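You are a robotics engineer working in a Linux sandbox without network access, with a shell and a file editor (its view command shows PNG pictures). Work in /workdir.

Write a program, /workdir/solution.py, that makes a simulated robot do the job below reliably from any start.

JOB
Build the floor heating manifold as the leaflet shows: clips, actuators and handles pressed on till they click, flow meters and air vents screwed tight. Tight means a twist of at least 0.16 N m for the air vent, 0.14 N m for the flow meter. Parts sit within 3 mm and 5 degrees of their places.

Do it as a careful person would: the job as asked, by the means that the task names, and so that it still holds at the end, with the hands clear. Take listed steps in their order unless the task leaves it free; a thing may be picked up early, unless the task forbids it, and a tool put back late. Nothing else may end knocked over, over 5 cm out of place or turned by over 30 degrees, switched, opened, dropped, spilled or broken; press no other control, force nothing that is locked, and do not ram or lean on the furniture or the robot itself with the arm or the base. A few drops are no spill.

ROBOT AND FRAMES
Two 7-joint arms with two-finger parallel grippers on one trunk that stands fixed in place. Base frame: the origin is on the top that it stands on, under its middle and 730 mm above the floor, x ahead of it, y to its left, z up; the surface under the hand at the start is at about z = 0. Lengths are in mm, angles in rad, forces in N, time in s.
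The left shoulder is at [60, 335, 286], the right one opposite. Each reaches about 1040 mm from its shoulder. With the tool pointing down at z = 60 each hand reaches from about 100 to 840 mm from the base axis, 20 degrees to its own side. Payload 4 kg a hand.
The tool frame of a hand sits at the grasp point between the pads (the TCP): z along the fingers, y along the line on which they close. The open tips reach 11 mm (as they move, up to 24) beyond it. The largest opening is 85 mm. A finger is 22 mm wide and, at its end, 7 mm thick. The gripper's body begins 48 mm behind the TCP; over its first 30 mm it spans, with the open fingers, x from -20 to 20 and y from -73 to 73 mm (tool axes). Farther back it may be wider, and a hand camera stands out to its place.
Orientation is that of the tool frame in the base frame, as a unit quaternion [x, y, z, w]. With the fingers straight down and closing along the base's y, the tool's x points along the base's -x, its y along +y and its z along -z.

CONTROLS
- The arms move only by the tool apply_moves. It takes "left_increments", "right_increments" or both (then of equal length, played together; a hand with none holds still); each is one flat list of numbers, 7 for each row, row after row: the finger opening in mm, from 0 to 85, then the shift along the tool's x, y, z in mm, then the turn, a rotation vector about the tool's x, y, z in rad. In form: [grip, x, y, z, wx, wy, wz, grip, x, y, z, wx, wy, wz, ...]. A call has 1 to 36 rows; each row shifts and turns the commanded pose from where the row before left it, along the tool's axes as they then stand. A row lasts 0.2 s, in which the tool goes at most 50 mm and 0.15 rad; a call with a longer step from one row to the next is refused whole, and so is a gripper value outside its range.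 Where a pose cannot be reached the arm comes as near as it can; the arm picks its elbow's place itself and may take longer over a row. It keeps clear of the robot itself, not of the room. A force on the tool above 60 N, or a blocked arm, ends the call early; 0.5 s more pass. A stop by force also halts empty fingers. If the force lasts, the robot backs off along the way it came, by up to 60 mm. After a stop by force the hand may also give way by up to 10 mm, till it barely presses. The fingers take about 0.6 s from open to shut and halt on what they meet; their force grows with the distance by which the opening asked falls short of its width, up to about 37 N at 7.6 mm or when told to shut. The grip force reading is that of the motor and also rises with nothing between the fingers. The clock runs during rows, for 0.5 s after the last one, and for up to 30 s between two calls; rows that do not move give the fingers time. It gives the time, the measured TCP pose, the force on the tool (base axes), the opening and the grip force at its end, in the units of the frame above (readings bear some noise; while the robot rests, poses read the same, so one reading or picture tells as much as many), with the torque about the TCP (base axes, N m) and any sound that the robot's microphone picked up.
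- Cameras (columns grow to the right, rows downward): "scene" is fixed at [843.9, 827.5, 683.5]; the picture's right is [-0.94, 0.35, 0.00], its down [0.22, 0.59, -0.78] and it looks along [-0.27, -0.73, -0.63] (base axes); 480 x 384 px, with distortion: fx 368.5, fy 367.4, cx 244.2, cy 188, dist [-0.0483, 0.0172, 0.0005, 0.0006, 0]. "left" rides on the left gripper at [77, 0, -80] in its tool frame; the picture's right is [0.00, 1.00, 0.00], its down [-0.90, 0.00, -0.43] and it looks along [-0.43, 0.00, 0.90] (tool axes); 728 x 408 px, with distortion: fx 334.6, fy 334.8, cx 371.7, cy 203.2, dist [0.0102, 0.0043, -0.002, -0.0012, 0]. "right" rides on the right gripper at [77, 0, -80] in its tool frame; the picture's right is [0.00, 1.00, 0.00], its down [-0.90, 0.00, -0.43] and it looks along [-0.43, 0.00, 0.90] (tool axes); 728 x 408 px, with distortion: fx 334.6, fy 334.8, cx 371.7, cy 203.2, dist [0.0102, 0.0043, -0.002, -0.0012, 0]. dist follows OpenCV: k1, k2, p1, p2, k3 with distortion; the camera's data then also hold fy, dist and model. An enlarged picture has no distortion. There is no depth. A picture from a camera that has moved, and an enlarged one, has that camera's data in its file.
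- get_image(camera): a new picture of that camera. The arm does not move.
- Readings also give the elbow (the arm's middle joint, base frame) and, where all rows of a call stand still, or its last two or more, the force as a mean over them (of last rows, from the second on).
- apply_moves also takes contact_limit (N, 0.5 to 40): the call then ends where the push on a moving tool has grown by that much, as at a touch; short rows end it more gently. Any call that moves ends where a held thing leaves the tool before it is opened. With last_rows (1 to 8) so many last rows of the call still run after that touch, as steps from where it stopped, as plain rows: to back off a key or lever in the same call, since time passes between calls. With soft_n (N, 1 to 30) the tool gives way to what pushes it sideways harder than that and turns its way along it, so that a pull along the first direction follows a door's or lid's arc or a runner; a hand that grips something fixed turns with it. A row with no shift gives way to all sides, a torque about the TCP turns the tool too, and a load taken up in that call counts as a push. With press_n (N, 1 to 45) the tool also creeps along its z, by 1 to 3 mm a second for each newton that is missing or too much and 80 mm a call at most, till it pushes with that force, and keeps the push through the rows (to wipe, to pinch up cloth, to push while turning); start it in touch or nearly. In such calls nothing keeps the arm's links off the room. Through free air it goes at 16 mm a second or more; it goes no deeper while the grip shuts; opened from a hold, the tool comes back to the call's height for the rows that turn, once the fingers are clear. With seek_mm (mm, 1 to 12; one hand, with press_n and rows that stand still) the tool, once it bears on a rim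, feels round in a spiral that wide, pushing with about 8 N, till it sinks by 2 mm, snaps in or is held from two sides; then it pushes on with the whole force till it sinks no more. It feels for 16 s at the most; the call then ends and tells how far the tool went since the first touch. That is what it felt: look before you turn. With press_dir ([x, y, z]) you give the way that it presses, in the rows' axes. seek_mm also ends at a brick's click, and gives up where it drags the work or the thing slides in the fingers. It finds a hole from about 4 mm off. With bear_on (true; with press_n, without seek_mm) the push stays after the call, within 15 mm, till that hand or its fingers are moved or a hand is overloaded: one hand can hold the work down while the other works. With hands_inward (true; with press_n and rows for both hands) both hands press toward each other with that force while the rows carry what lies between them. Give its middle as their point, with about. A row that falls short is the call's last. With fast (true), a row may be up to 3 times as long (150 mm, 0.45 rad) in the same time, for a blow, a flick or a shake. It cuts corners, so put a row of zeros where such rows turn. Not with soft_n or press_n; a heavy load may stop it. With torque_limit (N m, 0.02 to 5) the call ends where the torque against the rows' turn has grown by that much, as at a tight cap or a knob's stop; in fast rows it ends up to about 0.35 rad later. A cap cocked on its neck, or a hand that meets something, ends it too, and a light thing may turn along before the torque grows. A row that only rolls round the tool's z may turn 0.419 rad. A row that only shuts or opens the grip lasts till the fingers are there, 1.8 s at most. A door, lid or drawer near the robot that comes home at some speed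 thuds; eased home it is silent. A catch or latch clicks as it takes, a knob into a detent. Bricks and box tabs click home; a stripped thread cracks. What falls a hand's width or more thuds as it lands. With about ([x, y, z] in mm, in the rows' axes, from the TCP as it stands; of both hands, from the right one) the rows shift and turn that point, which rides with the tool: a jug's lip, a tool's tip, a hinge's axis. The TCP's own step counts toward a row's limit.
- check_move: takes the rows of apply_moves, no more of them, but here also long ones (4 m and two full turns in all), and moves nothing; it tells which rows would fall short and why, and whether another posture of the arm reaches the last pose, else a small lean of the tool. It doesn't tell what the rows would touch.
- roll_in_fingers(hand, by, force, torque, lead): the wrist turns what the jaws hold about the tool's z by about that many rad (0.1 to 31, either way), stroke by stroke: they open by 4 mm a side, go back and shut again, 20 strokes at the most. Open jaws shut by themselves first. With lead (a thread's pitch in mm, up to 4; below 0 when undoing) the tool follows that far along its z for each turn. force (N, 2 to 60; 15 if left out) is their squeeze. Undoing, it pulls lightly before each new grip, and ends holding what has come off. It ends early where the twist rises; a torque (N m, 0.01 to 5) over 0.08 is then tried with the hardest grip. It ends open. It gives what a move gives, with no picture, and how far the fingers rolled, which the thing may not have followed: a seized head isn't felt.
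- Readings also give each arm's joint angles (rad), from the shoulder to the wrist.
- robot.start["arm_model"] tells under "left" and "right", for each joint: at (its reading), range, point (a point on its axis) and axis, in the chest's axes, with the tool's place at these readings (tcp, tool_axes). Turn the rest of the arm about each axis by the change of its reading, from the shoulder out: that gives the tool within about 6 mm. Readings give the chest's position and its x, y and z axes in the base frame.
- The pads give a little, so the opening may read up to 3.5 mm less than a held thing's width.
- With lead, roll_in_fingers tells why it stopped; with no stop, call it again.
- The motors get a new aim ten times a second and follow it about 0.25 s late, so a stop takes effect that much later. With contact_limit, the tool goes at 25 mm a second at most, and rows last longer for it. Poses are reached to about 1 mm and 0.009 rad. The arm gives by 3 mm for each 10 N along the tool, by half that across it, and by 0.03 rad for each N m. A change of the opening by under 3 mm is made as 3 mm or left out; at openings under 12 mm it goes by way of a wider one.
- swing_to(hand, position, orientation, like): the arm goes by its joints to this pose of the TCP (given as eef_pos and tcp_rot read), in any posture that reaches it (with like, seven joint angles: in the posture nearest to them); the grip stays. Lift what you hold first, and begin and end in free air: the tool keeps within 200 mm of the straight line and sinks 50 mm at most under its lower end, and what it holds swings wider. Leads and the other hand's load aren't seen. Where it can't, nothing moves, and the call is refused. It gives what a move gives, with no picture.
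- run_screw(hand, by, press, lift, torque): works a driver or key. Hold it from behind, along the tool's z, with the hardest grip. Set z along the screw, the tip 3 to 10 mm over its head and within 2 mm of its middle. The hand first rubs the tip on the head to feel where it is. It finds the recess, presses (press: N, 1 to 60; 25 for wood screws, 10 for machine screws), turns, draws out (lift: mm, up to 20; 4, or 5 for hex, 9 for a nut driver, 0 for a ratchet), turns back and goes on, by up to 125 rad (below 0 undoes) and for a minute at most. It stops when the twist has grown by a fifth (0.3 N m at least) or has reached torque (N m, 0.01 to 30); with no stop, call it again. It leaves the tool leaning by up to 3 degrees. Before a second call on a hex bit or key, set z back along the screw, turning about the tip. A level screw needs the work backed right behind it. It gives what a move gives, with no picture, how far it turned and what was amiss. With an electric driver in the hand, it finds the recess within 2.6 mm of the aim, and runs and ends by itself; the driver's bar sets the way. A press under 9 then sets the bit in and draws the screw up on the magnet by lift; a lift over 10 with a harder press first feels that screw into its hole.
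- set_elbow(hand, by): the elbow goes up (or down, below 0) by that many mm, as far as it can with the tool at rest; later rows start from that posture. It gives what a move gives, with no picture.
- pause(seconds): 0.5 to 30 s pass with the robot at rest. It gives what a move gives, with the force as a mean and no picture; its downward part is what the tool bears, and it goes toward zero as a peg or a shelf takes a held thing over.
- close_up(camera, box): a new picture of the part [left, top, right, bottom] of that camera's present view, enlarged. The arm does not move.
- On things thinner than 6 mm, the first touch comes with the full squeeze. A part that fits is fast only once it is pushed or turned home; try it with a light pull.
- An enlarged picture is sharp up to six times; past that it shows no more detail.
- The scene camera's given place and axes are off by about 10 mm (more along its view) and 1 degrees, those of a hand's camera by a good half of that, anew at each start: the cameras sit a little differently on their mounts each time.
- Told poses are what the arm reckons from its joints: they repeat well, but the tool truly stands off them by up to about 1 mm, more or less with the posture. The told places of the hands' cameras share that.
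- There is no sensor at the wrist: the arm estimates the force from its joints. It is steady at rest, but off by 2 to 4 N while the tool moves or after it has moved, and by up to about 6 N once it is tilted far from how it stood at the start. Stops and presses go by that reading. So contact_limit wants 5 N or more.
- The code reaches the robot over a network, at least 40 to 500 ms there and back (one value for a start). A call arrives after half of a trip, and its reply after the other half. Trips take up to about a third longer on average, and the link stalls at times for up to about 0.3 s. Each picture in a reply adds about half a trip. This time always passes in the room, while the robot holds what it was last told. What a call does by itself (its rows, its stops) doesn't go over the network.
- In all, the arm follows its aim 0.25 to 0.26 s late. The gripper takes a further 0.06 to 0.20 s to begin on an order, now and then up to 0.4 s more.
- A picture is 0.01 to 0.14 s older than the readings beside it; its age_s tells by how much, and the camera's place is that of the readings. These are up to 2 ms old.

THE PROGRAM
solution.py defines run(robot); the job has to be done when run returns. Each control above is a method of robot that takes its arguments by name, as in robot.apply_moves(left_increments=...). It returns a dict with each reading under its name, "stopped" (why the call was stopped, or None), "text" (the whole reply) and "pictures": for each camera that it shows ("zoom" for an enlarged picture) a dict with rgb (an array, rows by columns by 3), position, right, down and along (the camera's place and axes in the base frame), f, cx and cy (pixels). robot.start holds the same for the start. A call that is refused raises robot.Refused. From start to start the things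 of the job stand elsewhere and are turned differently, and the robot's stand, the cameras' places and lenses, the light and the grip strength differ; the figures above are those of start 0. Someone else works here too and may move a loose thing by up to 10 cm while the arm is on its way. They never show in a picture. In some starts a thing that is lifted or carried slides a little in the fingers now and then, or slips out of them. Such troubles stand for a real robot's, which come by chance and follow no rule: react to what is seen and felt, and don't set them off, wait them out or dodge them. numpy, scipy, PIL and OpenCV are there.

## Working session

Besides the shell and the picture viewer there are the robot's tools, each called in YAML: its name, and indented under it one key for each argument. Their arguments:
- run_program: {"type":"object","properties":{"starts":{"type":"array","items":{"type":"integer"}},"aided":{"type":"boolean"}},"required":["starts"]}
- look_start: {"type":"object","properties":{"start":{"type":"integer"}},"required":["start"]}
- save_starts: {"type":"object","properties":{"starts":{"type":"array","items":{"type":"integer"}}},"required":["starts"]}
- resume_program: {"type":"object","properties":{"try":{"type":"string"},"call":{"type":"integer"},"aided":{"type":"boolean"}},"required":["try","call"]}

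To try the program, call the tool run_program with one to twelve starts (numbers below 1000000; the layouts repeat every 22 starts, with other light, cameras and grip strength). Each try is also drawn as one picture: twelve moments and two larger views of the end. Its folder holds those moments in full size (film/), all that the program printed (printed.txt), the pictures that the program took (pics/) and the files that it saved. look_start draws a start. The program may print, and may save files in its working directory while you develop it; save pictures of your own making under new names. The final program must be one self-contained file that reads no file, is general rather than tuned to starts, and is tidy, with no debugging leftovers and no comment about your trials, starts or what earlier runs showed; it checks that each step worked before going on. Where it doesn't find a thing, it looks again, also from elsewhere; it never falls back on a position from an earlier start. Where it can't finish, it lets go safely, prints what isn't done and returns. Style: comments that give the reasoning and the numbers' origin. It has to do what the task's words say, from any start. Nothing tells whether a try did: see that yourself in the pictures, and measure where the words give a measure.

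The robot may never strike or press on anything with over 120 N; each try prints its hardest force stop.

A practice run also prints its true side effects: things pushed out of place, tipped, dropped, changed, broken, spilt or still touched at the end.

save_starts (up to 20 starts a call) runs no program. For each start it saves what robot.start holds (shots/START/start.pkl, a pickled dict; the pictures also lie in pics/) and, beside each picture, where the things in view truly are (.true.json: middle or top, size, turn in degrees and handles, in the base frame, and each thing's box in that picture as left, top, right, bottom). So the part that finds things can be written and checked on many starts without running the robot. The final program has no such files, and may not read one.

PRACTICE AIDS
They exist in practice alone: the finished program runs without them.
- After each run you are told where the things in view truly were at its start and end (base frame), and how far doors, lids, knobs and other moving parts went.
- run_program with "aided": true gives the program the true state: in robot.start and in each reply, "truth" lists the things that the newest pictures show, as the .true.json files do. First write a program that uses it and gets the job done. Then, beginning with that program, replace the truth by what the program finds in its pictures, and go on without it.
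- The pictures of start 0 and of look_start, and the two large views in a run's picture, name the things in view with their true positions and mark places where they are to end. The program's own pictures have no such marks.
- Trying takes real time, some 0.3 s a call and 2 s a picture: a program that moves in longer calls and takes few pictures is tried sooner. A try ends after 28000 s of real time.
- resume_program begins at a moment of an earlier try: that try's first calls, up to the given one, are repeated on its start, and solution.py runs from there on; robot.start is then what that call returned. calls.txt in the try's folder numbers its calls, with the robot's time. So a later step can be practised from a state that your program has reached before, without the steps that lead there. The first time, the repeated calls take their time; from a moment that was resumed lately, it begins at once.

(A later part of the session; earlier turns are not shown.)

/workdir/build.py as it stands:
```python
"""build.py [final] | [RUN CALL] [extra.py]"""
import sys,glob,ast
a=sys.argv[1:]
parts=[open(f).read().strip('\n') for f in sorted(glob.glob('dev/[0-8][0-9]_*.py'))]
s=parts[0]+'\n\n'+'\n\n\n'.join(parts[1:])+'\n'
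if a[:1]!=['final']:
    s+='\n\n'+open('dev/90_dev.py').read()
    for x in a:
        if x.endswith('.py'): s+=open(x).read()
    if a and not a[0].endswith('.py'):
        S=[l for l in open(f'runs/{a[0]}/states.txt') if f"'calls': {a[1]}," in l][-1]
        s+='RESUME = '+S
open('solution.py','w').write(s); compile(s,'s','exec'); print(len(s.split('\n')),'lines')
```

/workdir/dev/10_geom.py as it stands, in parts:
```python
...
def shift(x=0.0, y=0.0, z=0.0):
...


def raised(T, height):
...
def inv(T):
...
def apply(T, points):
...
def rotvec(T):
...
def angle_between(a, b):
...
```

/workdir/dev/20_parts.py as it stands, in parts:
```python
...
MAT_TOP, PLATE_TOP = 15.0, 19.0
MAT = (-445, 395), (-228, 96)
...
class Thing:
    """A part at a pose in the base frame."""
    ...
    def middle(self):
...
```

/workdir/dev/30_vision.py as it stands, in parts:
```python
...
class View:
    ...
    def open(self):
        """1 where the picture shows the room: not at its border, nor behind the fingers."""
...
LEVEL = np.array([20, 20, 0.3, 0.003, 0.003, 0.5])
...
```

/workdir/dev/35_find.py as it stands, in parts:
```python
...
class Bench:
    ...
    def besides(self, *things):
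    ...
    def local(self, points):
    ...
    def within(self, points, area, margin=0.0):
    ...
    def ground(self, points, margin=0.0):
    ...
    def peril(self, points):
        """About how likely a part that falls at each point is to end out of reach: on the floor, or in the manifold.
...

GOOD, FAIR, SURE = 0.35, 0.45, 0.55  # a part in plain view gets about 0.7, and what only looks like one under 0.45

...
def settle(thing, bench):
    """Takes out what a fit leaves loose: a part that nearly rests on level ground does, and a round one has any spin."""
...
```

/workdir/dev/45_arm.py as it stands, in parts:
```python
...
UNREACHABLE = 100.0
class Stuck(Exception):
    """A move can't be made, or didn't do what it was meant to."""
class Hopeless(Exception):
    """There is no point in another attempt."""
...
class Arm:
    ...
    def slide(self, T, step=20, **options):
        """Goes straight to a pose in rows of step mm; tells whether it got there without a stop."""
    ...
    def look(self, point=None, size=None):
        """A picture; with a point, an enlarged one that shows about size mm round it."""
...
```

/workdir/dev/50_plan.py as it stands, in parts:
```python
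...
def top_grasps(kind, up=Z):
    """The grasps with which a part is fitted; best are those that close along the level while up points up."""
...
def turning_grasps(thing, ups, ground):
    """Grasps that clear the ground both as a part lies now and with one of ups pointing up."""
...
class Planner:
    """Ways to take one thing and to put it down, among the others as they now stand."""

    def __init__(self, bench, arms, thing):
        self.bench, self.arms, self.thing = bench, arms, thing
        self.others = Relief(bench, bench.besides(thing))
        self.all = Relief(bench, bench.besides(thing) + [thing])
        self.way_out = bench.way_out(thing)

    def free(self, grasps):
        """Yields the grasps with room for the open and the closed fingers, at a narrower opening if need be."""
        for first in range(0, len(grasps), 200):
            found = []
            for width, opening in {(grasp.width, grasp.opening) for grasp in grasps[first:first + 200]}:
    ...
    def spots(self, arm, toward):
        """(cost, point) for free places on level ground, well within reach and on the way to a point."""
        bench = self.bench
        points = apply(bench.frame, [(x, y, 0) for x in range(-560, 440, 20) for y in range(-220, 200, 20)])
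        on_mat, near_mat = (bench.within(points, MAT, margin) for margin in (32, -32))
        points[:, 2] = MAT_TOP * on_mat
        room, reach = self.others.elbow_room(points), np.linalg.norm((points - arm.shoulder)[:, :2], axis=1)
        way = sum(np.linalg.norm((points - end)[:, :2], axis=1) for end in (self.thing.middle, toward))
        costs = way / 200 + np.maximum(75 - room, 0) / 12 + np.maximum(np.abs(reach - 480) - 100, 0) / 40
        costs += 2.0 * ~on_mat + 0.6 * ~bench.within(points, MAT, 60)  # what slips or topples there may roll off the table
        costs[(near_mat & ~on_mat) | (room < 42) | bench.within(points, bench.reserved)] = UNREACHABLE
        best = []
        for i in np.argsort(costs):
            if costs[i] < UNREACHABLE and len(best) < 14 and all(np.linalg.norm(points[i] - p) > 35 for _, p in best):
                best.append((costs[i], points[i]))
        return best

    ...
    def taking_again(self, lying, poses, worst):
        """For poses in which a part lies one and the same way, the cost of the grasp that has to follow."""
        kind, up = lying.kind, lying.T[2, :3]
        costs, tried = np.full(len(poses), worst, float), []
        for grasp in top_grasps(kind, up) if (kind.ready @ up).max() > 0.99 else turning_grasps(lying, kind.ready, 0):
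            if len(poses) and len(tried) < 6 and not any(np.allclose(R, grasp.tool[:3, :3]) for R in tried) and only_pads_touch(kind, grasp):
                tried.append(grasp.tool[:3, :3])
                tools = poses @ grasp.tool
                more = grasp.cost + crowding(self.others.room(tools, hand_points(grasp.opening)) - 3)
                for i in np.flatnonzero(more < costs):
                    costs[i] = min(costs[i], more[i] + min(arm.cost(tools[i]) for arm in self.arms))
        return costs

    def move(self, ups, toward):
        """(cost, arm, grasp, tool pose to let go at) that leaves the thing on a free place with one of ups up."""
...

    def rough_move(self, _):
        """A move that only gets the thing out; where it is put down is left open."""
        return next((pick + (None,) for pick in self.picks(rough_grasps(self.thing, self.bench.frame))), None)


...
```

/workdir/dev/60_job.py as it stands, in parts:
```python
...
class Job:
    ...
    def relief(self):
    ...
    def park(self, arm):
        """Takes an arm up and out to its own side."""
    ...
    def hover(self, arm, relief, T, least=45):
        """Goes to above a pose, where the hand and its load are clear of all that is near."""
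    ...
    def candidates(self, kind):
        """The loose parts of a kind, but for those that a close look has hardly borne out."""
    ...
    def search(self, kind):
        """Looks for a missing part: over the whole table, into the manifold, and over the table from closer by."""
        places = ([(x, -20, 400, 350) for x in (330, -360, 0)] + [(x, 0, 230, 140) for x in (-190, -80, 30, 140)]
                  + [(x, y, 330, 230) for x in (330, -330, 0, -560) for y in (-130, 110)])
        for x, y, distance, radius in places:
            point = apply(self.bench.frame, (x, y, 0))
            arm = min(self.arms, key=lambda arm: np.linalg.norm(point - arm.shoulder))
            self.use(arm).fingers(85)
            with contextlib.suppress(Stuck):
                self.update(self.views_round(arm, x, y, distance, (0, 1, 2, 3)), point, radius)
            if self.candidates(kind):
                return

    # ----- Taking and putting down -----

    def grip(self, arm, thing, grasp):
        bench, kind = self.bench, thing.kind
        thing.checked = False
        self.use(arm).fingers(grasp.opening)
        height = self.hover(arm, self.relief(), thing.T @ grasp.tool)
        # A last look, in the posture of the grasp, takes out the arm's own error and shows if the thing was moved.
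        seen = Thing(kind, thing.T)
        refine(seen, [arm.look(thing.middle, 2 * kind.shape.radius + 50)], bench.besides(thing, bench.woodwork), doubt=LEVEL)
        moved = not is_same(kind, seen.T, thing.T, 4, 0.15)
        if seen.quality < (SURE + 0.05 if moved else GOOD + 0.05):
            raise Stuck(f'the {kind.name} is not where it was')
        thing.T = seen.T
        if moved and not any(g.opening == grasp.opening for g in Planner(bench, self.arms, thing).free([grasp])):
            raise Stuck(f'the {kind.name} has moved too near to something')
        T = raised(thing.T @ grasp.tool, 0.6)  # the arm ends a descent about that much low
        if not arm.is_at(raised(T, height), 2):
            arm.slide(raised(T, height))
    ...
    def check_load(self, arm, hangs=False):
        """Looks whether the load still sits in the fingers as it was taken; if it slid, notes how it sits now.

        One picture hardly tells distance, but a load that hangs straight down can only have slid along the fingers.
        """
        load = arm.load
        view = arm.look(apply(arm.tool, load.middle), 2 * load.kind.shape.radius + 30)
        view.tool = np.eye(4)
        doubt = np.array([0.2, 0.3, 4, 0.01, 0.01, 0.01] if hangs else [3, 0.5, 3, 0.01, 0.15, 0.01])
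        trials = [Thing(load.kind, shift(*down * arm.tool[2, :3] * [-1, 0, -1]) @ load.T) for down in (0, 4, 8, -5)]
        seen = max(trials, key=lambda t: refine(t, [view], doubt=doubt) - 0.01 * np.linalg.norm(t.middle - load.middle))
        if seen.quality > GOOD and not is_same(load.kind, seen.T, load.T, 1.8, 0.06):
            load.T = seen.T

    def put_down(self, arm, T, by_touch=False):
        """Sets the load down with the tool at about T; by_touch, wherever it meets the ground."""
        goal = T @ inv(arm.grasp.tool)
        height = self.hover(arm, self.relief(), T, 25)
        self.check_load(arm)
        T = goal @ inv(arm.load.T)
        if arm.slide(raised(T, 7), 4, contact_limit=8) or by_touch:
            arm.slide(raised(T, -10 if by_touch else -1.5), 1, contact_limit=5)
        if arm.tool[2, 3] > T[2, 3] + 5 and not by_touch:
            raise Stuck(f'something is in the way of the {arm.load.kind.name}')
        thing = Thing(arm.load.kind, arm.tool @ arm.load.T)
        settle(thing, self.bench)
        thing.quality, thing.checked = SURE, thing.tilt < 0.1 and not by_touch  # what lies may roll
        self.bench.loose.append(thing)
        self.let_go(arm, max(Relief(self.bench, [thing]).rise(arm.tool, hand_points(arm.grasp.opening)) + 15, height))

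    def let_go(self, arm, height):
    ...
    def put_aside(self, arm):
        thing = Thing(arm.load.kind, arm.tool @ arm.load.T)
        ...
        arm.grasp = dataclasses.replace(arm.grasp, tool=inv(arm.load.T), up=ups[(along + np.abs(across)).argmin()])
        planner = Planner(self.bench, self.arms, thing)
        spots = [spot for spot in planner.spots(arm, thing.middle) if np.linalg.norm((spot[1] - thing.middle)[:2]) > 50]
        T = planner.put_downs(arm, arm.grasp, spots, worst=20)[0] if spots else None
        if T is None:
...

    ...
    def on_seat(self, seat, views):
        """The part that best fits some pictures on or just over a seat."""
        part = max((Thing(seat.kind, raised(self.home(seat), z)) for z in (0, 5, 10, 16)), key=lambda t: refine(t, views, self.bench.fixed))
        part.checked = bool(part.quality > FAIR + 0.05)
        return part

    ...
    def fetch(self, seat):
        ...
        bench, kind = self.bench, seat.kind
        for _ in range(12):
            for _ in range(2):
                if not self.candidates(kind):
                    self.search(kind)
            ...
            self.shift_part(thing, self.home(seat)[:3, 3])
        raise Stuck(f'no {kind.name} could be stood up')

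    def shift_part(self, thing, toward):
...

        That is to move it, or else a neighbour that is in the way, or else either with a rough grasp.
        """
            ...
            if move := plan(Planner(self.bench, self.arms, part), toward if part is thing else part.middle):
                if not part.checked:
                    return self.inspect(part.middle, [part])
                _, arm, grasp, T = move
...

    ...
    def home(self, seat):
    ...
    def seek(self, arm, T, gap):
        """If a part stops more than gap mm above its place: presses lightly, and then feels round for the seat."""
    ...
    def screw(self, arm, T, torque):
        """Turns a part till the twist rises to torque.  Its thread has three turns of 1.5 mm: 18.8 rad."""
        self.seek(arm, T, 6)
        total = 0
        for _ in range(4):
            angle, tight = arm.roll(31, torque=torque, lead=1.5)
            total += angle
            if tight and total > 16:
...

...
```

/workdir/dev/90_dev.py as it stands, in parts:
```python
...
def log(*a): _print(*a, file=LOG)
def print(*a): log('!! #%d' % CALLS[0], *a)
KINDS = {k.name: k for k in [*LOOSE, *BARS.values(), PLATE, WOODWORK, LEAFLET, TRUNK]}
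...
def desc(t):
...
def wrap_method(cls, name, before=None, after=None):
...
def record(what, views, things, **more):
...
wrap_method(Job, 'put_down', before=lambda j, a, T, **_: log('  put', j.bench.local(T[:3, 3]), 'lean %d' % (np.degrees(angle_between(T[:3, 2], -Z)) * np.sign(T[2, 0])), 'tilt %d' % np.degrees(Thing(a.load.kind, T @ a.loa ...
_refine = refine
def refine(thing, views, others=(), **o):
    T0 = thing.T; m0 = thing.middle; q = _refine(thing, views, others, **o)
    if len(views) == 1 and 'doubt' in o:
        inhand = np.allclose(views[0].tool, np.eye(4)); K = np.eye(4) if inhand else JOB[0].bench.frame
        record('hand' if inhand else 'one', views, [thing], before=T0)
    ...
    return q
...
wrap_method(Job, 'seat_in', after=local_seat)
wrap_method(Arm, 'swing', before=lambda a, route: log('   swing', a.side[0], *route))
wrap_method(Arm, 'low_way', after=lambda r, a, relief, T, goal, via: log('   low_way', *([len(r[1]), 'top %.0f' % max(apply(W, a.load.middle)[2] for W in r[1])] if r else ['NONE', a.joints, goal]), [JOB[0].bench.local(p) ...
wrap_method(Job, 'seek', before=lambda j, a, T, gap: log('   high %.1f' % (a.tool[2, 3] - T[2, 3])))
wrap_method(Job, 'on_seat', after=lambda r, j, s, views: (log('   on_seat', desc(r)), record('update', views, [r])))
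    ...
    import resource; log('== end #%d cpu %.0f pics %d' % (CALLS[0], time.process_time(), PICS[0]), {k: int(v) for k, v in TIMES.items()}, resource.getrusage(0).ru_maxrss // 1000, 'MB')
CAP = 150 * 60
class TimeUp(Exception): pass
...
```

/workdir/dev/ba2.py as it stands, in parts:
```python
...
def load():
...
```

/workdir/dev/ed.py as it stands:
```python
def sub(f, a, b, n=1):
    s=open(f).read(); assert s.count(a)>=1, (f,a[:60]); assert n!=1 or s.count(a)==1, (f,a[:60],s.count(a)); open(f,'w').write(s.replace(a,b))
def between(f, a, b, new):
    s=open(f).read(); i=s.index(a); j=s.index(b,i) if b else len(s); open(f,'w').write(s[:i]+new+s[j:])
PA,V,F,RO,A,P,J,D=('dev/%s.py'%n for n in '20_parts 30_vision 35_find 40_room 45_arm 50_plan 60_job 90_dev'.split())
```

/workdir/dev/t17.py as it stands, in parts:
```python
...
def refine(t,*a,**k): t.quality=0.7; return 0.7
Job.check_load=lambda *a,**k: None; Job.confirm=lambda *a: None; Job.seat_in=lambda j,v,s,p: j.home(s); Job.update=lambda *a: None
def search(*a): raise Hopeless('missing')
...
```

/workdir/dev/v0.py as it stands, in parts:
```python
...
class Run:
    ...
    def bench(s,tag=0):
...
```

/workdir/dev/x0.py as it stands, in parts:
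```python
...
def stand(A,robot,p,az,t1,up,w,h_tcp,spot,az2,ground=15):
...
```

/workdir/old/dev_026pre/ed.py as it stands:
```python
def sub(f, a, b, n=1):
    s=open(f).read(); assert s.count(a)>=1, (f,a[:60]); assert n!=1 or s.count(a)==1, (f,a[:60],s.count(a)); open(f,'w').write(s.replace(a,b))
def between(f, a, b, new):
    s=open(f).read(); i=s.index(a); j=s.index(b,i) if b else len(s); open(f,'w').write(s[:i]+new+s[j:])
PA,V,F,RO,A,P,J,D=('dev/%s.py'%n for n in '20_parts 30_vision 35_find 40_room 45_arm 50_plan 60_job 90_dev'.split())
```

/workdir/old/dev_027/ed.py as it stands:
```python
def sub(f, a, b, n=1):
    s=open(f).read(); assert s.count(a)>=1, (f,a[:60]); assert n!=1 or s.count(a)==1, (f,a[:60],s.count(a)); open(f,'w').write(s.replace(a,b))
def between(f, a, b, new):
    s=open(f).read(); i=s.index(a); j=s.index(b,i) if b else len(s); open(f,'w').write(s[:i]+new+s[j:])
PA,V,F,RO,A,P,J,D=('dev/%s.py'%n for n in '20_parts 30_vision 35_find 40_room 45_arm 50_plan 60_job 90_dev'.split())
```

```bash
cd /workdir && sed -n 150,370p dev/30_vision.py
```

```text
        return np.array([cv2.GaussianBlur(cv2.dilate(strength * ramp(np.cos(runs - k * np.pi / 4), 0.4, 0.9), near), (0, 0), self.scale)
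                         for k in range(8)], np.float16)


def outline(shape, C, spacing):
    """Points on the visible edges between the colours of a shape whose pose in a camera's frame is C.

    Gives them in the shape's frame, spacing mm apart, with their outward normals in the picture, the
    colour within, and whether the room lies beyond.
    """
    in_camera = apply(C, shape.corners)
    colours = np.array([COLOURS.index(c) if c else -1 for c in shape.colours] + [-1])
    drawn = (colours[:-1] >= 0) & (np.minimum.reduceat(in_camera[:, 2], shape.first_corner[:-1]) > 40)
    if not drawn.any():
        return None
    depth = in_camera[:, 2].clip(40).mean()
    corners, found = depth * in_camera[:, :2] / in_camera[:, 2:].clip(40), []
    for k in np.flatnonzero(drawn):
        first = shape.first_corner[k]
        a = first + cv2.convexHull(corners[first:shape.first_corner[k + 1]].astype(np.float32), returnPoints=False)[:, 0]
        b = np.roll(a, -1)
        sides = corners[b] - corners[a]
        lengths = np.linalg.norm(sides, axis=1)
        along = np.arange(spacing / 2, lengths.sum(), spacing)
        i = np.searchsorted(np.cumsum(lengths), along)
        left = ((np.cumsum(lengths)[i] - along) / lengths[i])[:, None]
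        found.append((shape.corners[a[i]] * left + shape.corners[b[i]] * (1 - left),
                      sides[i, ::-1] * [1, -1] / lengths[i, None], np.full(len(i), k)))
    points, normals, solids = map(np.concatenate, zip(*found))
    q, back = apply(C, points), inv(C)
    within, beyond = (shape.cast(back[:3, 3], (q + d * np.pad(normals, ((0, 0), (0, 1)))) @ back[:3, :3].T)[1] for d in (-0.4, 0.9))
    keep = (within == solids) & (colours[beyond] != colours[solids])
    return [a[keep] for a in (points, normals, colours[solids], beyond < 0)]


@functools.lru_cache(None)
def sketches(kind, sights=300):
    """A part's outline as seen from all round: sight lines, and for each points, tangents and colours."""
    z = np.linspace(-1, 1, 2 * sights + 1)[1::2]
    a = np.arange(sights) * np.pi * (3 - np.sqrt(5))
    lines, drawn = np.column_stack([np.sqrt(1 - z * z) * np.cos(a), np.sqrt(1 - z * z) * np.sin(a), z]), []
    for line in lines:
        C = shift(z=300) @ tip_onto(line, Z) @ shift(*-kind.shape.middle)
        points, normals, colours, _ = outline(kind.shape, C, min(kind.shape.radius / 12, 5))
        i = np.linspace(0, len(points) - 1, 36 if kind in LOOSE else 100).astype(int)
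        drawn.append((points[i], (normals[i, ::-1] * [-1, 1]) @ C[:2, :3], colours[i]))
    points, tangents, colours = map(np.array, zip(*drawn))
    return lines.astype(np.float32), points.astype(np.float32), tangents.astype(np.float32), colours


def edge_strength(view, points, tangents):
    """For bits of line in the camera's frame: how well edges bear them out, whether they show, and where."""
    runs = tangents[..., :2] * points[..., 2:] - points[..., :2] * tangents[..., 2:]
    way = np.round(np.arctan2(runs[..., 1], runs[..., 0]) * (8 / np.pi)).astype(int) % 8
    u, v = np.moveaxis((view.pixels(points) + 0.5).clip(0, np.array(view.open.shape[::-1]) - 1).astype(int), -1, 0)
    heights = points @ view.pose[2, :3].astype(np.float32) + view.pose[2, 3]
    return view.edges[way, v, u].astype(np.float32), (view.open[v, u] > 0) & (view.backdrop[0][v, u] < heights + 6), (v, u)


def mismatch(kind, poses, views, reach):
    """For each pose, how badly the part's outline misses its colours, and the edges; both from 0 to 1."""
    lines, points, tangents, colours = sketches(kind)
    total = np.zeros((2, len(poses)))
    for view in views:
        C = (inv(view.pose) @ poses).astype(np.float32)
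        R, t = C[:, :3, :3].transpose(0, 2, 1), C[:, None, :3, 3]
        sight = ((kind.shape.middle.astype(np.float32) @ R + t[:, 0])[:, None] @ C[:, :3, :3])[:, 0]
        i = (sight @ lines.T).argmax(1)
        q = points[i] @ R + t
        strength, shown, (v, u) = edge_strength(view, q, tangents[i] @ R)
        miss = view.misses[colours[i], v, u].astype(np.float32)
        total[0] += np.where((miss < 0) | ~shown, 0.3, np.minimum(miss * q[..., 2] / view.f / reach, 1)).mean(1)
        total[1] += np.where(shown, 1 - strength, 0.6).mean(1)
    return total / len(views)


def edge_offsets(view, pixels, normals, within, apart, spread):
    """How far along its normal each point is from the likeliest edge, and how good that edge is.

    A good edge is strong and near, and has the part's colour on its inner side and, where the part
    stands apart from the room, not on its outer side.
    """
    steps = np.arange(-int(2.5 * spread) - 3, int(2.5 * spread) + 4)
    line = pixels[:, None] + steps[:, None] * normals[:, None]
    profile = sum(sample(view.log, line + t * normals[:, None, ::-1] * [1, -1]) for t in (-1.2, 0, 1.2)) / 3
    slope = np.linalg.norm(profile[:, 2:] - profile[:, :-2], axis=2)
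    before, here, after = slope[:, :-2], slope[:, 1:-1], slope[:, 2:]
    offsets = steps[2:-2] + np.clip(0.5 * (before - after) / np.minimum(before - 2 * here + after, -1e-6), -1, 1)
    own = np.zeros(line.shape[:2])
    for colour in set(within):
        own[within == colour] = sample(view.colours[colour], line[within == colour]) / 255
    worth = ((here >= before) & (here > after)) * here ** 2 / (here ** 2 + 0.06 ** 2) * (0.3 + 0.7 * own[:, :-4])
    worth *= np.exp(-0.5 * (offsets / spread) ** 2)
    worth *= 1 - 0.5 * own[:, 4:] * apart[:, None]
    best = np.arange(len(pixels)), worth.argmax(1)
    return offsets[best], worth[best]


ANY_POSE = np.array([20, 20, 20, 0.5, 0.5, 0.5])
LEVEL = np.array([20, 20, 0.3, 0.003, 0.003, 0.5])


def fit(thing, views, spreads=(2.5, 1.8, 1.2, 0.8, 0.6, 0.5), doubt=ANY_POSE, others=(), calibrate=False):
    """Moves a thing till its outline lies on the pictures' edges; gives the share of it that does.

    Edges are looked for within each of the spreads (mm) in turn.  doubt says how far the given pose
    may be off along and about the base's axes; others may hide the thing.  With calibrate, the
    camera's mount is fitted too.  Each view may also be off by the 0.3 mm of the arm's reckoning.
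    """
    shape, moved, slips = thing.kind.shape, np.zeros(12 + 2 * len(views)), np.zeros((len(views), 2))
    prior = 1 / np.concatenate([doubt, np.array([10, 10, 10, 0.02, 0.02, 0.02]) * (1 if calibrate else 1e-5),
                                np.full(slips.size, 0.3)]) ** 2
    share = 0.0
    for spread in spreads:
        rows, errors, weights, worths = [], [], [], []
        for k, view in enumerate(views):
            eye = view.pose @ shift(*slips[k])
            C = inv(eye) @ thing.T
            scale = view.f / max(apply(C, shape.middle)[2], 20)
            edges = outline(shape, C, np.clip(shape.radius / 18, 3 / scale, 10 / scale))
            if edges is None:
                continue
            points, normals, within, apart = edges
            P, q = apply(thing.T, points), apply(C, points)
            pixels = view.pixels(q)
            shown = sample(view.open, pixels) > 0
            for other in others:
                back = inv(other.T)
                shown &= other.kind.shape.cast(apply(back, eye[:3, 3]), (P - eye[:3, 3]) @ back[:3, :3].T)[0] > 0.99
            offsets, worth = edge_offsets(view, pixels, normals, within, apart, max(0.9, spread * scale))
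            across = np.column_stack([normals, -(normals * q[:, :2]).sum(1) / q[:, 2]])
            in_base = across @ eye[:3, :3].T
            row = np.zeros((len(P), len(moved)))
            row[:, :12] = np.hstack([in_base, np.cross(P - thing.middle, in_base), -across, -np.cross(q, across)])
            row[:, 12 + 2 * k:14 + 2 * k] = -across[:, :2]
            rows.append(row[shown])
            errors.append((offsets * q[:, 2] / view.f)[shown])
            weights.append((worth / max(spread, 0.9 / scale) ** 2)[shown])
            worths.append(worth[shown])
        if sum(map(len, rows)) < 12:
            return 0.0
        A, b, w = np.vstack(rows), np.concatenate(errors), np.concatenate(weights)
        step = np.zeros(len(moved))
        for _ in range(3):
            robust = w / (1 + ((b - A @ step) / (0.3 + spread / 2)) ** 2)
            step = np.linalg.solve(A.T @ (A * robust[:, None]) + np.diag(prior), A.T @ (robust * b) - prior * moved)
        moved += step
        middle = shift(*thing.middle)
        thing.T = middle @ nudge(step) @ inv(middle) @ thing.T
        slips += step[12:].reshape(-1, 2)
        if calibrate:
            views[0].camera.mount = views[0].camera.mount @ nudge(step[6:12])
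        share = np.concatenate(worths).mean()
    return share


def level_poses(points, yaws):
    poses = np.tile(np.eye(4), (len(yaws), 1, 1))
    poses[:, :3, :3], poses[:, :3, 3] = Rotation.from_rotvec(np.outer(yaws, Z)).as_matrix(), points
    return poses


def on_level(view, pixels, z):
    """Where the sight lines through those pixels meet the height z."""
    rays = np.column_stack([(pixels - view.centre) / view.f, np.ones(len(pixels))]) @ view.pose[:3, :3].T
    return view.pose[:3, 3] + rays * (z - view.pose[2, 3]) / np.minimum(rays[:, 2:], -0.05)


def find_plate(view):
    """The plate, by its red and blue stripes, each brighter in its colour than both its flanks."""
    a, b, _ = cv2.split(view.tints())
    warmth = cv2.GaussianBlur(a - b, (0, 0), 1.0)
    lines = np.array([[(x, y + flank, 0) for x in np.linspace(-92, 92, 17)] for y in BAR_Y.values() for flank in (0, -15, 15)])

    def contrast(poses):
        pixels = view.project(lines.reshape(-1, 3) @ poses[:, :3, :3].transpose(0, 2, 1) + poses[:, None, :3, 3])
        w = sample(warmth, pixels).reshape(len(poses), 6, -1)
        shown = sample(view.open, pixels).reshape(len(poses), 6, -1)[:, ::3]
        both = np.stack([w[:, 0] - w[:, 1:3].max(1), w[:, 4:].min(1) - w[:, 3]], axis=1).clip(-0.2, 0.5) * shown
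        both[..., [0, -1]] *= -1  # the stripes end at 80 mm from the middle
        return both.mean(2).min(1)

    rows, columns = np.nonzero((warmth - cv2.blur(warmth, (31, 31)) < -0.3)[::3, ::3] & (view.open[::3, ::3] > 0))
    if not len(rows):
        return None
    rng = np.random.default_rng(0)
    blue = on_level(view, 3.0 * np.column_stack([columns, rows]), PLATE_TOP)
    poses = level_poses(blue[rng.integers(len(blue), size=20000)], rng.uniform(-np.pi, np.pi, 20000)) @ shift(y=-BAR_Y['blue'])
    for size in (6, 4, 2, 1):
        best = poses[np.argsort(-contrast(poses))[:30]]
        steps = level_poses(rng.normal(0, size, (40, 3)) * [2, 1, 0], rng.normal(0, size / 100, 40))
        poses = np.concatenate([best, (best[:, None] @ steps).reshape(-1, 4, 4)])
    scores = contrast(poses)
    return Thing(PLATE, poses[scores.argmax()]) if scores.max() > 0.2 else None


def learn_mat(views, plate):
    """Takes the mat's colour from either side of the plate; the median passes over the parts there."""
    points = apply(plate.T, [(s * x, y, MAT_TOP - PLATE_TOP) for s in (-1, 1) for x in range(180, 380, 12) for y in range(-200, 80, 12)])
    views[0].camera.mat = np.median(np.vstack([sample(v.tints(), v.project(points))[v.sees(points)] for v in views]), axis=0)
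    for view in views:
        view.forget()


def calibrate(views, plates):
    """Fits a camera's mount from views of the plate with the hand turned different ways.

    plates are what each view shows by itself.  They differ by the mount's sideways error, which
    turns with the hand; once that is out, the edges give the rest.
    """
    camera = views[0].camera
    A = np.vstack([np.hstack([np.eye(2), -view.tool[:2, :2]]) for view in views])
    x, y, forward, sideways = np.linalg.lstsq(A, np.concatenate([p.T[:2, 3] for p in plates]), rcond=None)[0]
    camera.mount = shift(forward, sideways) @ camera.mount
    plate = Thing(PLATE, pose((x, y, PLATE_TOP), plates[0].T[:3, :3]))
    learn_mat(views, plate)
    share = fit(plate, views, (5, 4, 3, 3, 2, 2, 1.5, 1, 0.8, 0.6, 0.5), LEVEL, calibrate=True)
    learn_mat(views, plate)
    return plate, share
```

```bash
cd /workdir && cat > /tmp/e.py <<'EOF'
exec(open('dev/ed.py').read())
# 1 last look from several starts
sub(J,"""        seen = Thing(kind, thing.T)
        refine(seen, [arm.look(thing.middle, 2 * kind.shape.radius + 50)], bench.besides(thing, bench.woodwork), doubt=LEVEL)
""","""        # A fit finds edges only a few mm off, so it begins at several places.
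        view, others = arm.look(thing.middle, 2 * kind.shape.radius + 50), bench.besides(thing, bench.woodwork)
        offsets = [(0, 0)] + [(r * np.cos(a), r * np.sin(a)) for r in (4, 8) for a in np.arange(6) * np.pi / 3 + r / 8]
        seen = max((Thing(kind, shift(*offset) @ thing.T) for offset in offsets),
                   key=lambda t: refine(t, [view], others, doubt=LEVEL) - 0.003 * np.linalg.norm(t.middle - thing.middle))
""")
# 2
sub(J,"for down in (0, 4, 8, -5)]","for down in (0, 4, 8, 12, 16, -4)]")
sub(J,"refine(t, [view], doubt=doubt) - 0.01 * np.linalg.norm(t.middle - load.middle))","refine(t, [view], doubt=doubt) - 0.02 * min(np.linalg.norm(t.middle - load.middle), 5))")
sub(J,"seen.T, load.T, 1.8, 0.06):","seen.T, load.T, 1.0 if hangs else 1.8, 0.06):")
sub(J,"height = self.hover(arm, self.relief(), T, 25)","height = self.hover(arm, self.relief(), T, 16)")
sub(J,"""        thing = Thing(arm.load.kind, arm.tool @ arm.load.T)
        settle(thing, self.bench)
""","""        thing = Thing(arm.load.kind, arm.tool @ arm.load.T)
        thing.T = raised(thing.T, self.bench.ground(thing.middle) - apply(thing.T, thing.kind.shape.corners)[:, 2].min())
        settle(thing, self.bench)
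""")
sub(J,"""        self.seek(arm, T, 6)
        total = 0
""","""        self.seek(arm, T, 6)
        if arm.tool[2, 3] < T[2, 3] + 2.5:  # the thread should bear it 4.5 mm up
            raise Stuck(f'the {arm.load.kind.name} has sunk beside its thread')
        total = 0
""")
# 3
sub(J,"""        for _ in range(12):
            for _ in range(2):
                if not self.candidates(kind):""","""        for _ in range(20):
            for _ in range(2):
                if not self.candidates(kind):""")
sub(J,"raise Stuck(f'no {kind.name} could be stood up')","raise Hopeless(f'no {kind.name} could be stood up')")
between(J,"        That is to move it, or else a neighbour","                if not part.checked:\n                    return self.inspect","""        That is to turn it, or else to move it to where there is more room, or else to take away a
        neighbour that is in the way, or else to get either out with a rough grasp.
        \"\"\"
        near = sorted(self.bench.loose, key=lambda t: np.linalg.norm(t.middle - thing.middle))[:4]
        near = [t for t in near if np.linalg.norm(t.middle - thing.middle) < 110]
        plans = [(Planner.next_move, thing, 0), (Planner.plain_move, thing, 60)]
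        plans += [(plan, part, 120) for part in near[1:] for plan in (Planner.next_move, Planner.plain_move)]
        for plan, part, distance in plans + [(Planner.rough_move, part, 0) for part in near]:
            if move := plan(Planner(self.bench, self.arms, part, (thing.middle, distance)), toward if part is thing else part.middle):
""")
sub(J,"""        planner = Planner(self.bench, self.arms, thing)
        spots = [spot for spot in planner.spots(arm, thing.middle) if np.linalg.norm((spot[1] - thing.middle)[:2]) > 50]
""","""        planner = Planner(self.bench, self.arms, thing, (thing.middle, 50))
        spots = planner.spots(arm, thing.middle)
""")
sub(P,"""    \"\"\"Ways to take one thing and to put it down, among the others as they now stand.\"\"\"

    def __init__(self, bench, arms, thing):
        self.bench, self.arms, self.thing = bench, arms, thing
""","""    \"\"\"Ways to take one thing and to put it down among the others, outside a circle (middle, radius) that is to be left free.\"\"\"

    def __init__(self, bench, arms, thing, circle=(Z, 0)):
        self.bench, self.arms, self.thing, self.circle = bench, arms, thing, circle
""")
sub(P,"""        costs += 2.0 * ~on_mat + 0.6 * ~bench.within(points, MAT, 60)  # what slips or topples there may roll off the table
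""","""        costs += 2.0 * ~on_mat + 3 * bench.peril(points)  # what slips or topples there may roll off the table
        costs[np.linalg.norm((points - self.circle[0])[:, :2], axis=1) < self.circle[1]] = UNREACHABLE
""")
sub(P,"""        costs, tried = np.full(len(poses), worst, float), []
        for grasp in top_grasps(kind, up) if (kind.ready @ up).max() > 0.99 else turning_grasps(lying, kind.ready, 0):""",
"""        costs, tried = np.full(len(poses), worst, float), []
        ups = kind.ready if up[2] > -0.9 else kind.sides  # one that is upside down takes two quarter turns
        for grasp in top_grasps(kind, up) if (kind.ready @ up).max() > 0.99 else turning_grasps(lying, ups, 0):""")
sub(P,"""    def rough_move(self, _):""","""    def plain_move(self, toward):
        \"\"\"The easiest move to a place where the thing can be taken well; it may stay any way up that it can rest.\"\"\"
        return self.move(np.vstack([self.thing.kind.ready, self.thing.kind.sides] + [-Z] * bool(self.thing.tilt > 2.8)), toward)

    def rough_move(self, _):""")
# 4
sub(J,"""            with contextlib.suppress(Stuck):
                self.park(arm)
""","""            with contextlib.suppress(Stuck):
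                if arm.load:  # no free place was found, so it is set on whatever lies below
                    arm.slide(raised(arm.aim, MAT_TOP - arm.aim[2, 3]), 4, contact_limit=6)
                    self.let_go(arm, 60)
                self.park(arm)
""")
# dev
between(D,"wrap_method(Arm, 'swing'","wrap_method(Job, 'seek'","""wrap_method(Arm, 'swing', before=lambda a, relief, T, goal: log('   #%d swing' % CALLS[0], a.side[0], 'load' * bool(a.load), a.joints, goal, T[:3, 3]))
wrap_method(Arm, 'low_way', after=lambda r, a, relief, T, goal: log('   low_way', *([len(r[1]), 'top %.0f' % max(apply(W, a.load.middle)[2] for W in r[1]), [JOB[0].bench.local(apply(W, a.load.middle))[:2].round().astype(int).tolist() for W in r[1][::max(len(r[1]) // 4, 1)]]] if r else ['NONE', a.joints, goal])))
""")
sub(D,"def print(*a): log('!! #%d' % CALLS[0], *a)","def print(*a): log('!! #%d' % CALLS[0], *a); log('     arms', *[(x.side[0], x.joints, x.tool[:3, 3]) for x in JOB[0].busy])")
sub(D,"    if len(views) == 1 and 'doubt' in o:\n","    if len(views) == 1 and 'doubt' in o and not QUIET[0]:\n")
sub(D,"_refine = refine\n","_refine = refine; QUIET = [0]\n")
sub(D,"CAP = 150 * 60","CAP = 125 * 60")
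EOF
python3 /tmp/e.py && grep -n "def refine" -A8 dev/90_dev.py
```

```text
90:def refine(thing, views, others=(), **o):
91-    T0 = thing.T; m0 = thing.middle; q = _refine(thing, views, others, **o)
92-    if len(views) == 1 and 'doubt' in o and not QUIET[0]:
93-        inhand = np.allclose(views[0].tool, np.eye(4)); K = np.eye(4) if inhand else JOB[0].bench.frame
94-        record('hand' if inhand else 'one', views, [thing], before=T0)
95-        log('   #%d %s %s q%.2f' % (CALLS[0], 'hand' if inhand else 'see', thing.kind.name, q), (thing.middle - m0) @ K[:3, :3], np.degrees(rotvec(thing.T @ inv(T0))))
96-    return q
97-def local_seat(T, j, view, seat, part):
98-    record('one', [view], [Thing(j.carrier(seat)[0].kind, T @ inv(j.carrier(seat)[1]))]); log('   #%d local bar' % CALLS[0], (T - j.home(seat))[:3, 3] @ j.bench.frame[:3, :3])
```

```bash
cd /workdir && cat > /tmp/e.py <<'EOF'
exec(open('dev/ed.py').read())
sub(F,"""GOOD, FAIR, SURE = ""","""def refit(thing, shifts, views, others=(), toll=0.0, **options):
    \"\"\"The best fit of a thing from several shifted starts, as a fit finds only edges a few mm off.

    Each of the first 5 mm that it ends off the given pose takes a toll from its worth.
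    \"\"\"
    return max((Thing(thing.kind, shift(*offset) @ thing.T) for offset in shifts),
               key=lambda t: refine(t, views, others, **options) - toll * min(np.linalg.norm(t.middle - thing.middle), 5))


GOOD, FAIR, SURE = """)
between(J,"        # A fit finds edges only a few mm off","        moved = not is_same","""        view = arm.look(thing.middle, 2 * kind.shape.radius + 50)
        shifts = [(0, 0)] + [(r * np.cos(a), r * np.sin(a)) for r in (4, 8) for a in np.arange(6) * np.pi / 3 + r / 8]
        seen = refit(thing, shifts, [view], bench.besides(thing, bench.woodwork), 0.004, doubt=LEVEL)
""")
between(J,"        trials = [Thing(load.kind, shift(*down","        if seen.quality > GOOD and not","""        seen = refit(load, np.outer((0, 4, 8, 12, 16, -4), arm.tool[2, :3] * [-1, 0, -1]), [view], toll=0.02, doubt=doubt)
""")
sub(J,"""max((Thing(seat.kind, raised(self.home(seat), z)) for z in (0, 5, 10, 16)), key=lambda t: refine(t, views, self.bench.fixed))""",
"""refit(Thing(seat.kind, self.home(seat)), np.outer((0, 5, 10, 16), Z), views, self.bench.fixed)""")
between(D,"_refine = refine;","def local_seat","""_refine = refine; _refit = refit; QUIET = [0]
def report(thing, T0, views, o):
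    if len(views) == 1 and 'doubt' in o and not QUIET[0]:
        inhand = np.allclose(views[0].tool, np.eye(4)); K = np.eye(4) if inhand else JOB[0].bench.frame
        record('hand' if inhand else 'one', views, [thing], before=T0)
        log('   #%d %s %s q%.2f' % (CALLS[0], 'hand' if inhand else 'see', thing.kind.name, thing.quality), (thing.middle - apply(T0, thing.kind.shape.middle)) @ K[:3, :3], np.degrees(rotvec(thing.T @ inv(T0))))
def refine(thing, views, others=(), **o):
    T0 = thing.T; q = _refine(thing, views, others, **o); report(thing, T0, views, o); return q
def refit(thing, shifts, views, *a, **o):
    QUIET[0] = 1; t = _refit(thing, shifts, views, *a, **o); QUIET[0] = 0; report(t, thing.T, views, o); return t
""")
EOF
python3 /tmp/e.py && python3 build.py && export OMP_NUM_THREADS=1 && (timeout 500 python3 dev/t17.py 027_start21 027_start27 > /tmp/a.txt 2>&1 & timeout 500 python3 dev/t17.py 027_start28 027_start24 > /tmp/b.txt 2>&1; wait; cat /tmp/a.txt /tmp/b.txt | cut -c1-220 | tail -60)
```

```text
2312 lines
Traceback (most recent call last):
  File "/workdir/dev/t17.py", line 35, in <module>
    r=Run(name); b=r.bench(0); f=Fake(); j=f.job=Job(f); j.bench=b; t0=time.time(); LOW.clear()
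                   ~~~~~~~^^^
  File "<string>", line 24, in bench
IndexError: list index out of range
flow meter at 75 mm on the flow bar: the flow meter has sunk beside its thread
flow meter at 75 mm on the flow bar: the flow meter has sunk beside its thread
flow meter at 75 mm on the flow bar: the flow meter has sunk beside its thread
flow meter at 75 mm on the flow bar: the flow meter has sunk beside its thread
flow meter at 75 mm on the flow bar: the flow meter has sunk beside its thread
flow meter at 75 mm on the flow bar: the flow meter has sunk beside its thread
flow meter at 75 mm on the flow bar: the flow meter has sunk beside its thread
flow meter at 75 mm on the flow bar: the flow meter has sunk beside its thread
flow meter at 75 mm on the flow bar: the flow meter has sunk beside its thread
flow meter at 75 mm on the flow bar: the flow meter has sunk beside its thread
flow meter at 75 mm on the flow bar: the flow meter has sunk beside its thread
flow meter at 75 mm on the flow bar: the flow meter has sunk beside its thread
flow meter at 75 mm on the flow bar: gave up flow meter at 75 mm on the flow bar
027_start28 rows 3132 loaded 1439 z pct [ 50.  86. 119. 130. 138.] over manifold 575 off mat 204 low ok 32 32 swings 0 awk 1.4 90s
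flow meter at 75 mm on the flow bar: the flow meter has sunk beside its thread
flow meter at 75 mm on the flow bar: the flow meter has sunk beside its thread
flow meter at 75 mm on the flow bar: the flow meter has sunk beside its thread
flow meter at 75 mm on the flow bar: the flow meter has sunk beside its thread
flow meter at 75 mm on the flow bar: the flow meter has sunk beside its thread
flow meter at 75 mm on the flow bar: the flow meter has sunk beside its thread
flow meter at 75 mm on the flow bar: the flow meter has sunk beside its thread
flow meter at 75 mm on the flow bar: the flow meter has sunk beside its thread
flow meter at 75 mm on the flow bar: the flow meter has sunk beside its thread
flow meter at 75 mm on the flow bar: there is no free place for the flow meter
flow meter at 75 mm on the flow bar: there is no free place for the flow meter
flow meter at 75 mm on the flow bar: there is no free place for the flow meter
flow meter at 75 mm on the flow bar: gave up flow meter at 75 mm on the flow bar
027_start24 rows 2884 loaded 1238 z pct [ 50.  83. 117. 130. 138.] over manifold 481 off mat 153 low ok 26 26 swings 0 awk 2.1 71s
```

```bash
cd /workdir && sed -i 's/^Job.check_load=lambda/Job.screw=lambda *a: None; Job.check_load=lambda/' dev/t17.py && export OMP_NUM_THREADS=1 && (timeout 560 python3 dev/t17.py 027_start28 027_start27 027_start25 027_start20 > /tmp/a.txt 2>&1 & timeout 560 python3 dev/t17.py 027_start24 027_start29 027_start22 027_start23 > /tmp/b.txt 2>&1; wait; cat /tmp/a.txt /tmp/b.txt | cut -c1-220 | tail -60)
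```

```text
flow meter at 25 mm on the flow bar: there is no way to take the flow meter
flow meter at 25 mm on the flow bar: there is no way to take the flow meter
flow meter at 25 mm on the flow bar: there is no way to take the flow meter
flow meter at 25 mm on the flow bar: there is no way to take the flow meter
flow meter at 25 mm on the flow bar: there is no way to take the flow meter
flow meter at 25 mm on the flow bar: there is no way to take the flow meter
flow meter at 25 mm on the flow bar: there is no way to take the flow meter
flow meter at 25 mm on the flow bar: there is no way to take the flow meter
flow meter at 25 mm on the flow bar: there is no way to take the flow meter
flow meter at 25 mm on the flow bar: there is no way to take the flow meter
flow meter at 25 mm on the flow bar: there is no way to take the flow meter
flow meter at 25 mm on the flow bar: there is no way to take the flow meter
flow meter at 25 mm on the flow bar: gave up flow meter at 25 mm on the flow bar
027_start28 rows 2105 loaded 571 z pct [ 50.  71.  95. 112. 138.] over manifold 211 off mat 5 low ok 10 10 swings 0 awk 1.1 72s
027_start27 rows 5223 loaded 1968 z pct [ 44.  60.  96. 127. 150.] over manifold 559 off mat 24 low ok 41 41 swings 0 awk 2.8 126s
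027_start25 rows 4475 loaded 1689 z pct [ 49.  72. 104. 129. 156.] over manifold 565 off mat 34 low ok 34 34 swings 0 awk 2.4 104s
027_start20 rows 3961 loaded 1589 z pct [ 49.  71. 104. 128. 150.] over manifold 565 off mat 34 low ok 31 31 swings 0 awk 1.1 84s
027_start24 rows 4392 loaded 1652 z pct [ 48.  68. 101. 128. 150.] over manifold 557 off mat 25 low ok 34 34 swings 0 awk 1.0 96s
027_start29 rows 4338 loaded 1684 z pct [ 47.  70. 102. 128. 150.] over manifold 556 off mat 24 low ok 35 35 swings 0 awk 1.4 102s
no clip could be stood up clip at -110 mm on the return bar
027_start22 rows 1726 loaded 670 z pct [ 34.  44.  71.  96. 114.] over manifold 131 off mat 7 low ok 23 23 swings 0 awk 0.8 74s
027_start23 rows 4198 loaded 1628 z pct [ 48.  72. 102. 128. 150.] over manifold 563 off mat 13 low ok 33 33 swings 0 awk 1.3 87s
```

```bash
cd /workdir && cat > dev/t36.py <<'EOF'
# dry run with a log of the moves
src=open('dev/t17.py').read(); a,b_=src.split("for name in sys.argv")
exec(a)
_g2=Job.grip
def grip2(j,a,t,g):
    T=t.T@g.tool; print('  take',a.side[0],desc(t,j.bench),t.middle.round(),'w%d c%.1f lean %d'%(g.width,g.cost,np.degrees(angle_between(T[:3,2],-Z))),'up',g.up); return _g2(j,a,t,g)
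Job.grip=grip2
for n in ('next_move','plain_move','rough_move'):
    def mk(n,f=None):
        f=getattr(Planner,n)
        def g(p,tw):
            r=f(p,tw); print('    ',n,desc(p.thing,p.bench),r and '%.1f'%r[0]); return r
        return g
    setattr(Planner,n,mk(n))
ATTEMPTS=2
exec("for name in sys.argv"+b_)
EOF
export OMP_NUM_THREADS=1 && (timeout 560 python3 dev/t36.py 027_start28  > /tmp/a.txt 2>&1 & timeout 560 python3 dev/t36.py 027_start22 > /tmp/b.txt 2>&1; wait; cat /tmp/a.txt | cut -c1-200 | tail -30;  cat /tmp/b.txt | cut -c1-200 | head -50)
```

```text
  take l flow bar[ -28.3 -128.2   52. ] t0 q0.51 [510. -30.  52.] w30 c1.9 lean 0 up None
  take l return bar[ -28.4 -194.7   51.9] t0 q0.49 [557. -77.  52.] w30 c0.7 lean 0 up None
     next_move clip[-257.9 -186.3   24. ] t89 q0.65 4.0
  take r clip[-257.9 -186.3   24. ] t89 q0.65 [ 389. -233.   24.] w48 c1.1 lean 34 up [0. 0. 1.]
  take r clip[-200. -140.   29.] t0 q0.55 [ 397. -160.   29.] w48 c0.3 lean 0 up None
     next_move clip[-415.8 -114.8   28.3] t4 q0.57 4.7
  take r clip[-415.8 -114.8   28.3] t4 q0.57 [ 227. -295.   28.] w48 c0.8 lean 40 up [0. 0. 1.]
  take r clip[-200. -140.   29.] t0 q0.55 [ 397. -160.   29.] w48 c0.3 lean 0 up None
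     next_move clip[-333.7 -128.1   24. ] t90 q0.63 6.2
  take r clip[-333.7 -128.1   24. ] t90 q0.63 [ 294. -246.   24.] w48 c3.2 lean 44 up [0. 0. 1.]
  take r clip[-200. -140.   29.] t0 q0.55 [ 397. -160.   29.] w48 c0.3 lean 0 up None
     next_move clip[-465.7 -134.7   15.6] t90 q0.52 7.7
  take r clip[-465.7 -134.7   15.6] t90 q0.52 [ 206. -344.   16.] w48 c3.4 lean 53 up [0. 0. 1.]
  take r clip[-200. -140.   29.] t0 q0.55 [ 397. -160.   29.] w48 c0.3 lean 0 up None
     next_move flow meter[ 247.3 -100.2   26.3] t96 q0.77 8.7
  take l flow meter[ 247.3 -100.2   26.3] t96 q0.77 [685. 185.  26.] w16 c3.8 lean 44 up [0. 0. 1.]
  take l flow meter[340.  60.  43.] t0 q0.55 [637. 364.  43.] w16 c0.3 lean 0 up None
     next_move flow meter[ 440.  -230.9    9.2] t94 q0.66 None
     plain_move flow meter[ 440.  -230.9    9.2] t94 q0.66 None
     rough_move flow meter[ 440.  -230.9    9.2] t94 q0.66 None
flow meter at 25 mm on the flow bar: there is no way to take the flow meter
     next_move flow meter[ 440.  -230.9    9.2] t94 q0.66 None
     plain_move flow meter[ 440.  -230.9    9.2] t94 q0.66 None
     rough_move flow meter[ 440.  -230.9    9.2] t94 q0.66 None
flow meter at 25 mm on the flow bar: there is no way to take the flow meter
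flow meter at 25 mm on the flow bar: gave up flow meter at 25 mm on the flow bar
027_start28 rows 1575 loaded 571 z pct [ 50.  71.  95. 112. 138.] over manifold 211 off mat 5 low ok 10 10 swings 0 awk 1.1 46s
  take r flow bar[ -28.5 -128.1   52. ] t0 q0.55 [582.  39.  52.] w30 c1.9 lean 0 up None
  take l return bar[ -28.5 -194.5   51.8] t0 q0.50 [648.  39.  52.] w30 c0.7 lean 0 up None
     next_move clip[-364.9 -139.7   24. ] t89 q0.54 6.2
  take r clip[-364.9 -139.7   24. ] t89 q0.54 [ 593. -297.   24.] w48 c1.3 lean 29 up [0. 0. 1.]
  take r clip[-180. -140.   29.] t0 q0.55 [ 594. -112.   29.] w48 c0.3 lean 0 up None
     next_move clip[-257.  -218.4   24. ] t90 q0.61 5.5
  take r clip[-257.  -218.4   24. ] t90 q0.61 [ 672. -189.   24.] w48 c0.6 lean 4 up [-1. -0. -0.]
     next_move clip[-180. -160.   24.] t90 q0.55 5.9
  take l clip[-180. -160.   24.] t90 q0.55 [ 614. -112.   24.] w48 c1.1 lean 45 up [0. 0. 1.]
  take l clip[  20. -160.   29.] t0 q0.55 [614.  88.  29.] w48 c0.3 lean 0 up None
     next_move clip[-456.7 -242.2    3.7] t92 q0.57 5.4
  take r clip[-456.7 -242.2    3.7] t92 q0.57 [ 696. -389.    4.] w48 c0.7 lean 0 up [-1. -0. -0.]
     next_move clip[-360. -120.   24.] t90 q0.55 4.6
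  take r clip[-360. -120.   24.] t90 q0.55 [ 574. -292.   24.] w48 c1.2 lean 39 up [0. 0. 1.]
     next_move clip[-360. -120.   29.] t0 q0.55 3.2
  take r clip[-360. -120.   29.] t0 q0.55 [ 574. -292.   29.] w48 c0.6 lean 24 up [0. 0. 1.]
     next_move clip[-360. -120.   29.] t0 q0.55 3.2
  take r clip[-360. -120.   29.] t0 q0.55 [ 574. -292.   29.] w48 c0.6 lean 25 up [0. 0. 1.]
     next_move clip[-360. -120.   29.] t0 q0.55 3.2
  take r clip[-360. -120.   29.] t0 q0.55 [ 574. -292.   29.] w48 c0.6 lean 24 up [0. 0. 1.]
     next_move clip[-360. -120.   29.] t0 q0.55 3.2
  take r clip[-360. -120.   29.] t0 q0.55 [ 574. -292.   29.] w48 c0.6 lean 25 up [0. 0. 1.]
     next_move clip[-360. -120.   29.] t0 q0.55 3.2
  take r clip[-360. -120.   29.] t0 q0.55 [ 574. -292.   29.] w48 c0.6 lean 24 up [0. 0. 1.]
     next_move clip[-360. -120.   29.] t0 q0.55 3.2
  take r clip[-360. -120.   29.] t0 q0.55 [ 574. -292.   29.] w48 c0.6 lean 25 up [0. 0. 1.]
     next_move clip[-360. -120.   29.] t0 q0.55 3.2
  take r clip[-360. -120.   29.] t0 q0.55 [ 574. -292.   29.] w48 c0.6 lean 24 up [0. 0. 1.]
     next_move clip[-360. -120.   29.] t0 q0.55 3.2
  take r clip[-360. -120.   29.] t0 q0.55 [ 574. -292.   29.] w48 c0.6 lean 25 up [0. 0. 1.]
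     next_move clip[-360. -120.   29.] t0 q0.55 3.2
  take r clip[-360. -120.   29.] t0 q0.55 [ 574. -292.   29.] w48 c0.6 lean 25 up [0. 0. 1.]
     next_move clip[-360. -120.   29.] t0 q0.55 3.2
  take r clip[-360. -120.   29.] t0 q0.55 [ 574. -292.   29.] w48 c0.6 lean 25 up [0. 0. 1.]
     next_move clip[-360. -120.   29.] t0 q0.55 3.2
  take r clip[-360. -120.   29.] t0 q0.55 [ 574. -292.   29.] w48 c0.6 lean 24 up [0. 0. 1.]
     next_move clip[-360. -120.   29.] t0 q0.55 3.2
  take r clip[-360. -120.   29.] t0 q0.55 [ 574. -292.   29.] w48 c0.6 lean 25 up [0. 0. 1.]
     next_move clip[-360. -120.   29.] t0 q0.55 3.2
  take r clip[-360. -120.   29.] t0 q0.55 [ 574. -292.   29.] w48 c0.6 lean 24 up [0. 0. 1.]
     next_move clip[-360. -120.   29.] t0 q0.55 3.2
  take r clip[-360. -120.   29.] t0 q0.55 [ 574. -292.   29.] w48 c0.6 lean 25 up [0. 0. 1.]
     next_move clip[-360. -120.   29.] t0 q0.55 3.2
  take r clip[-360. -120.   29.] t0 q0.55 [ 574. -292.   29.] w48 c0.6 lean 25 up [0. 0. 1.]
     next_move clip[-360. -120.   29.] t0 q0.55 3.2
  take r clip[-360. -120.   29.] t0 q0.55 [ 574. -292.   29.] w48 c0.6 lean 25 up [0. 0. 1.]
no clip could be stood up clip at -110 mm on the return bar
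027_start22 rows 1726 loaded 670 z pct [ 34.  44.  71.  96. 114.] over manifold 131 off mat 7 low ok 23 23 swings 0 awk 0.8 80s
```

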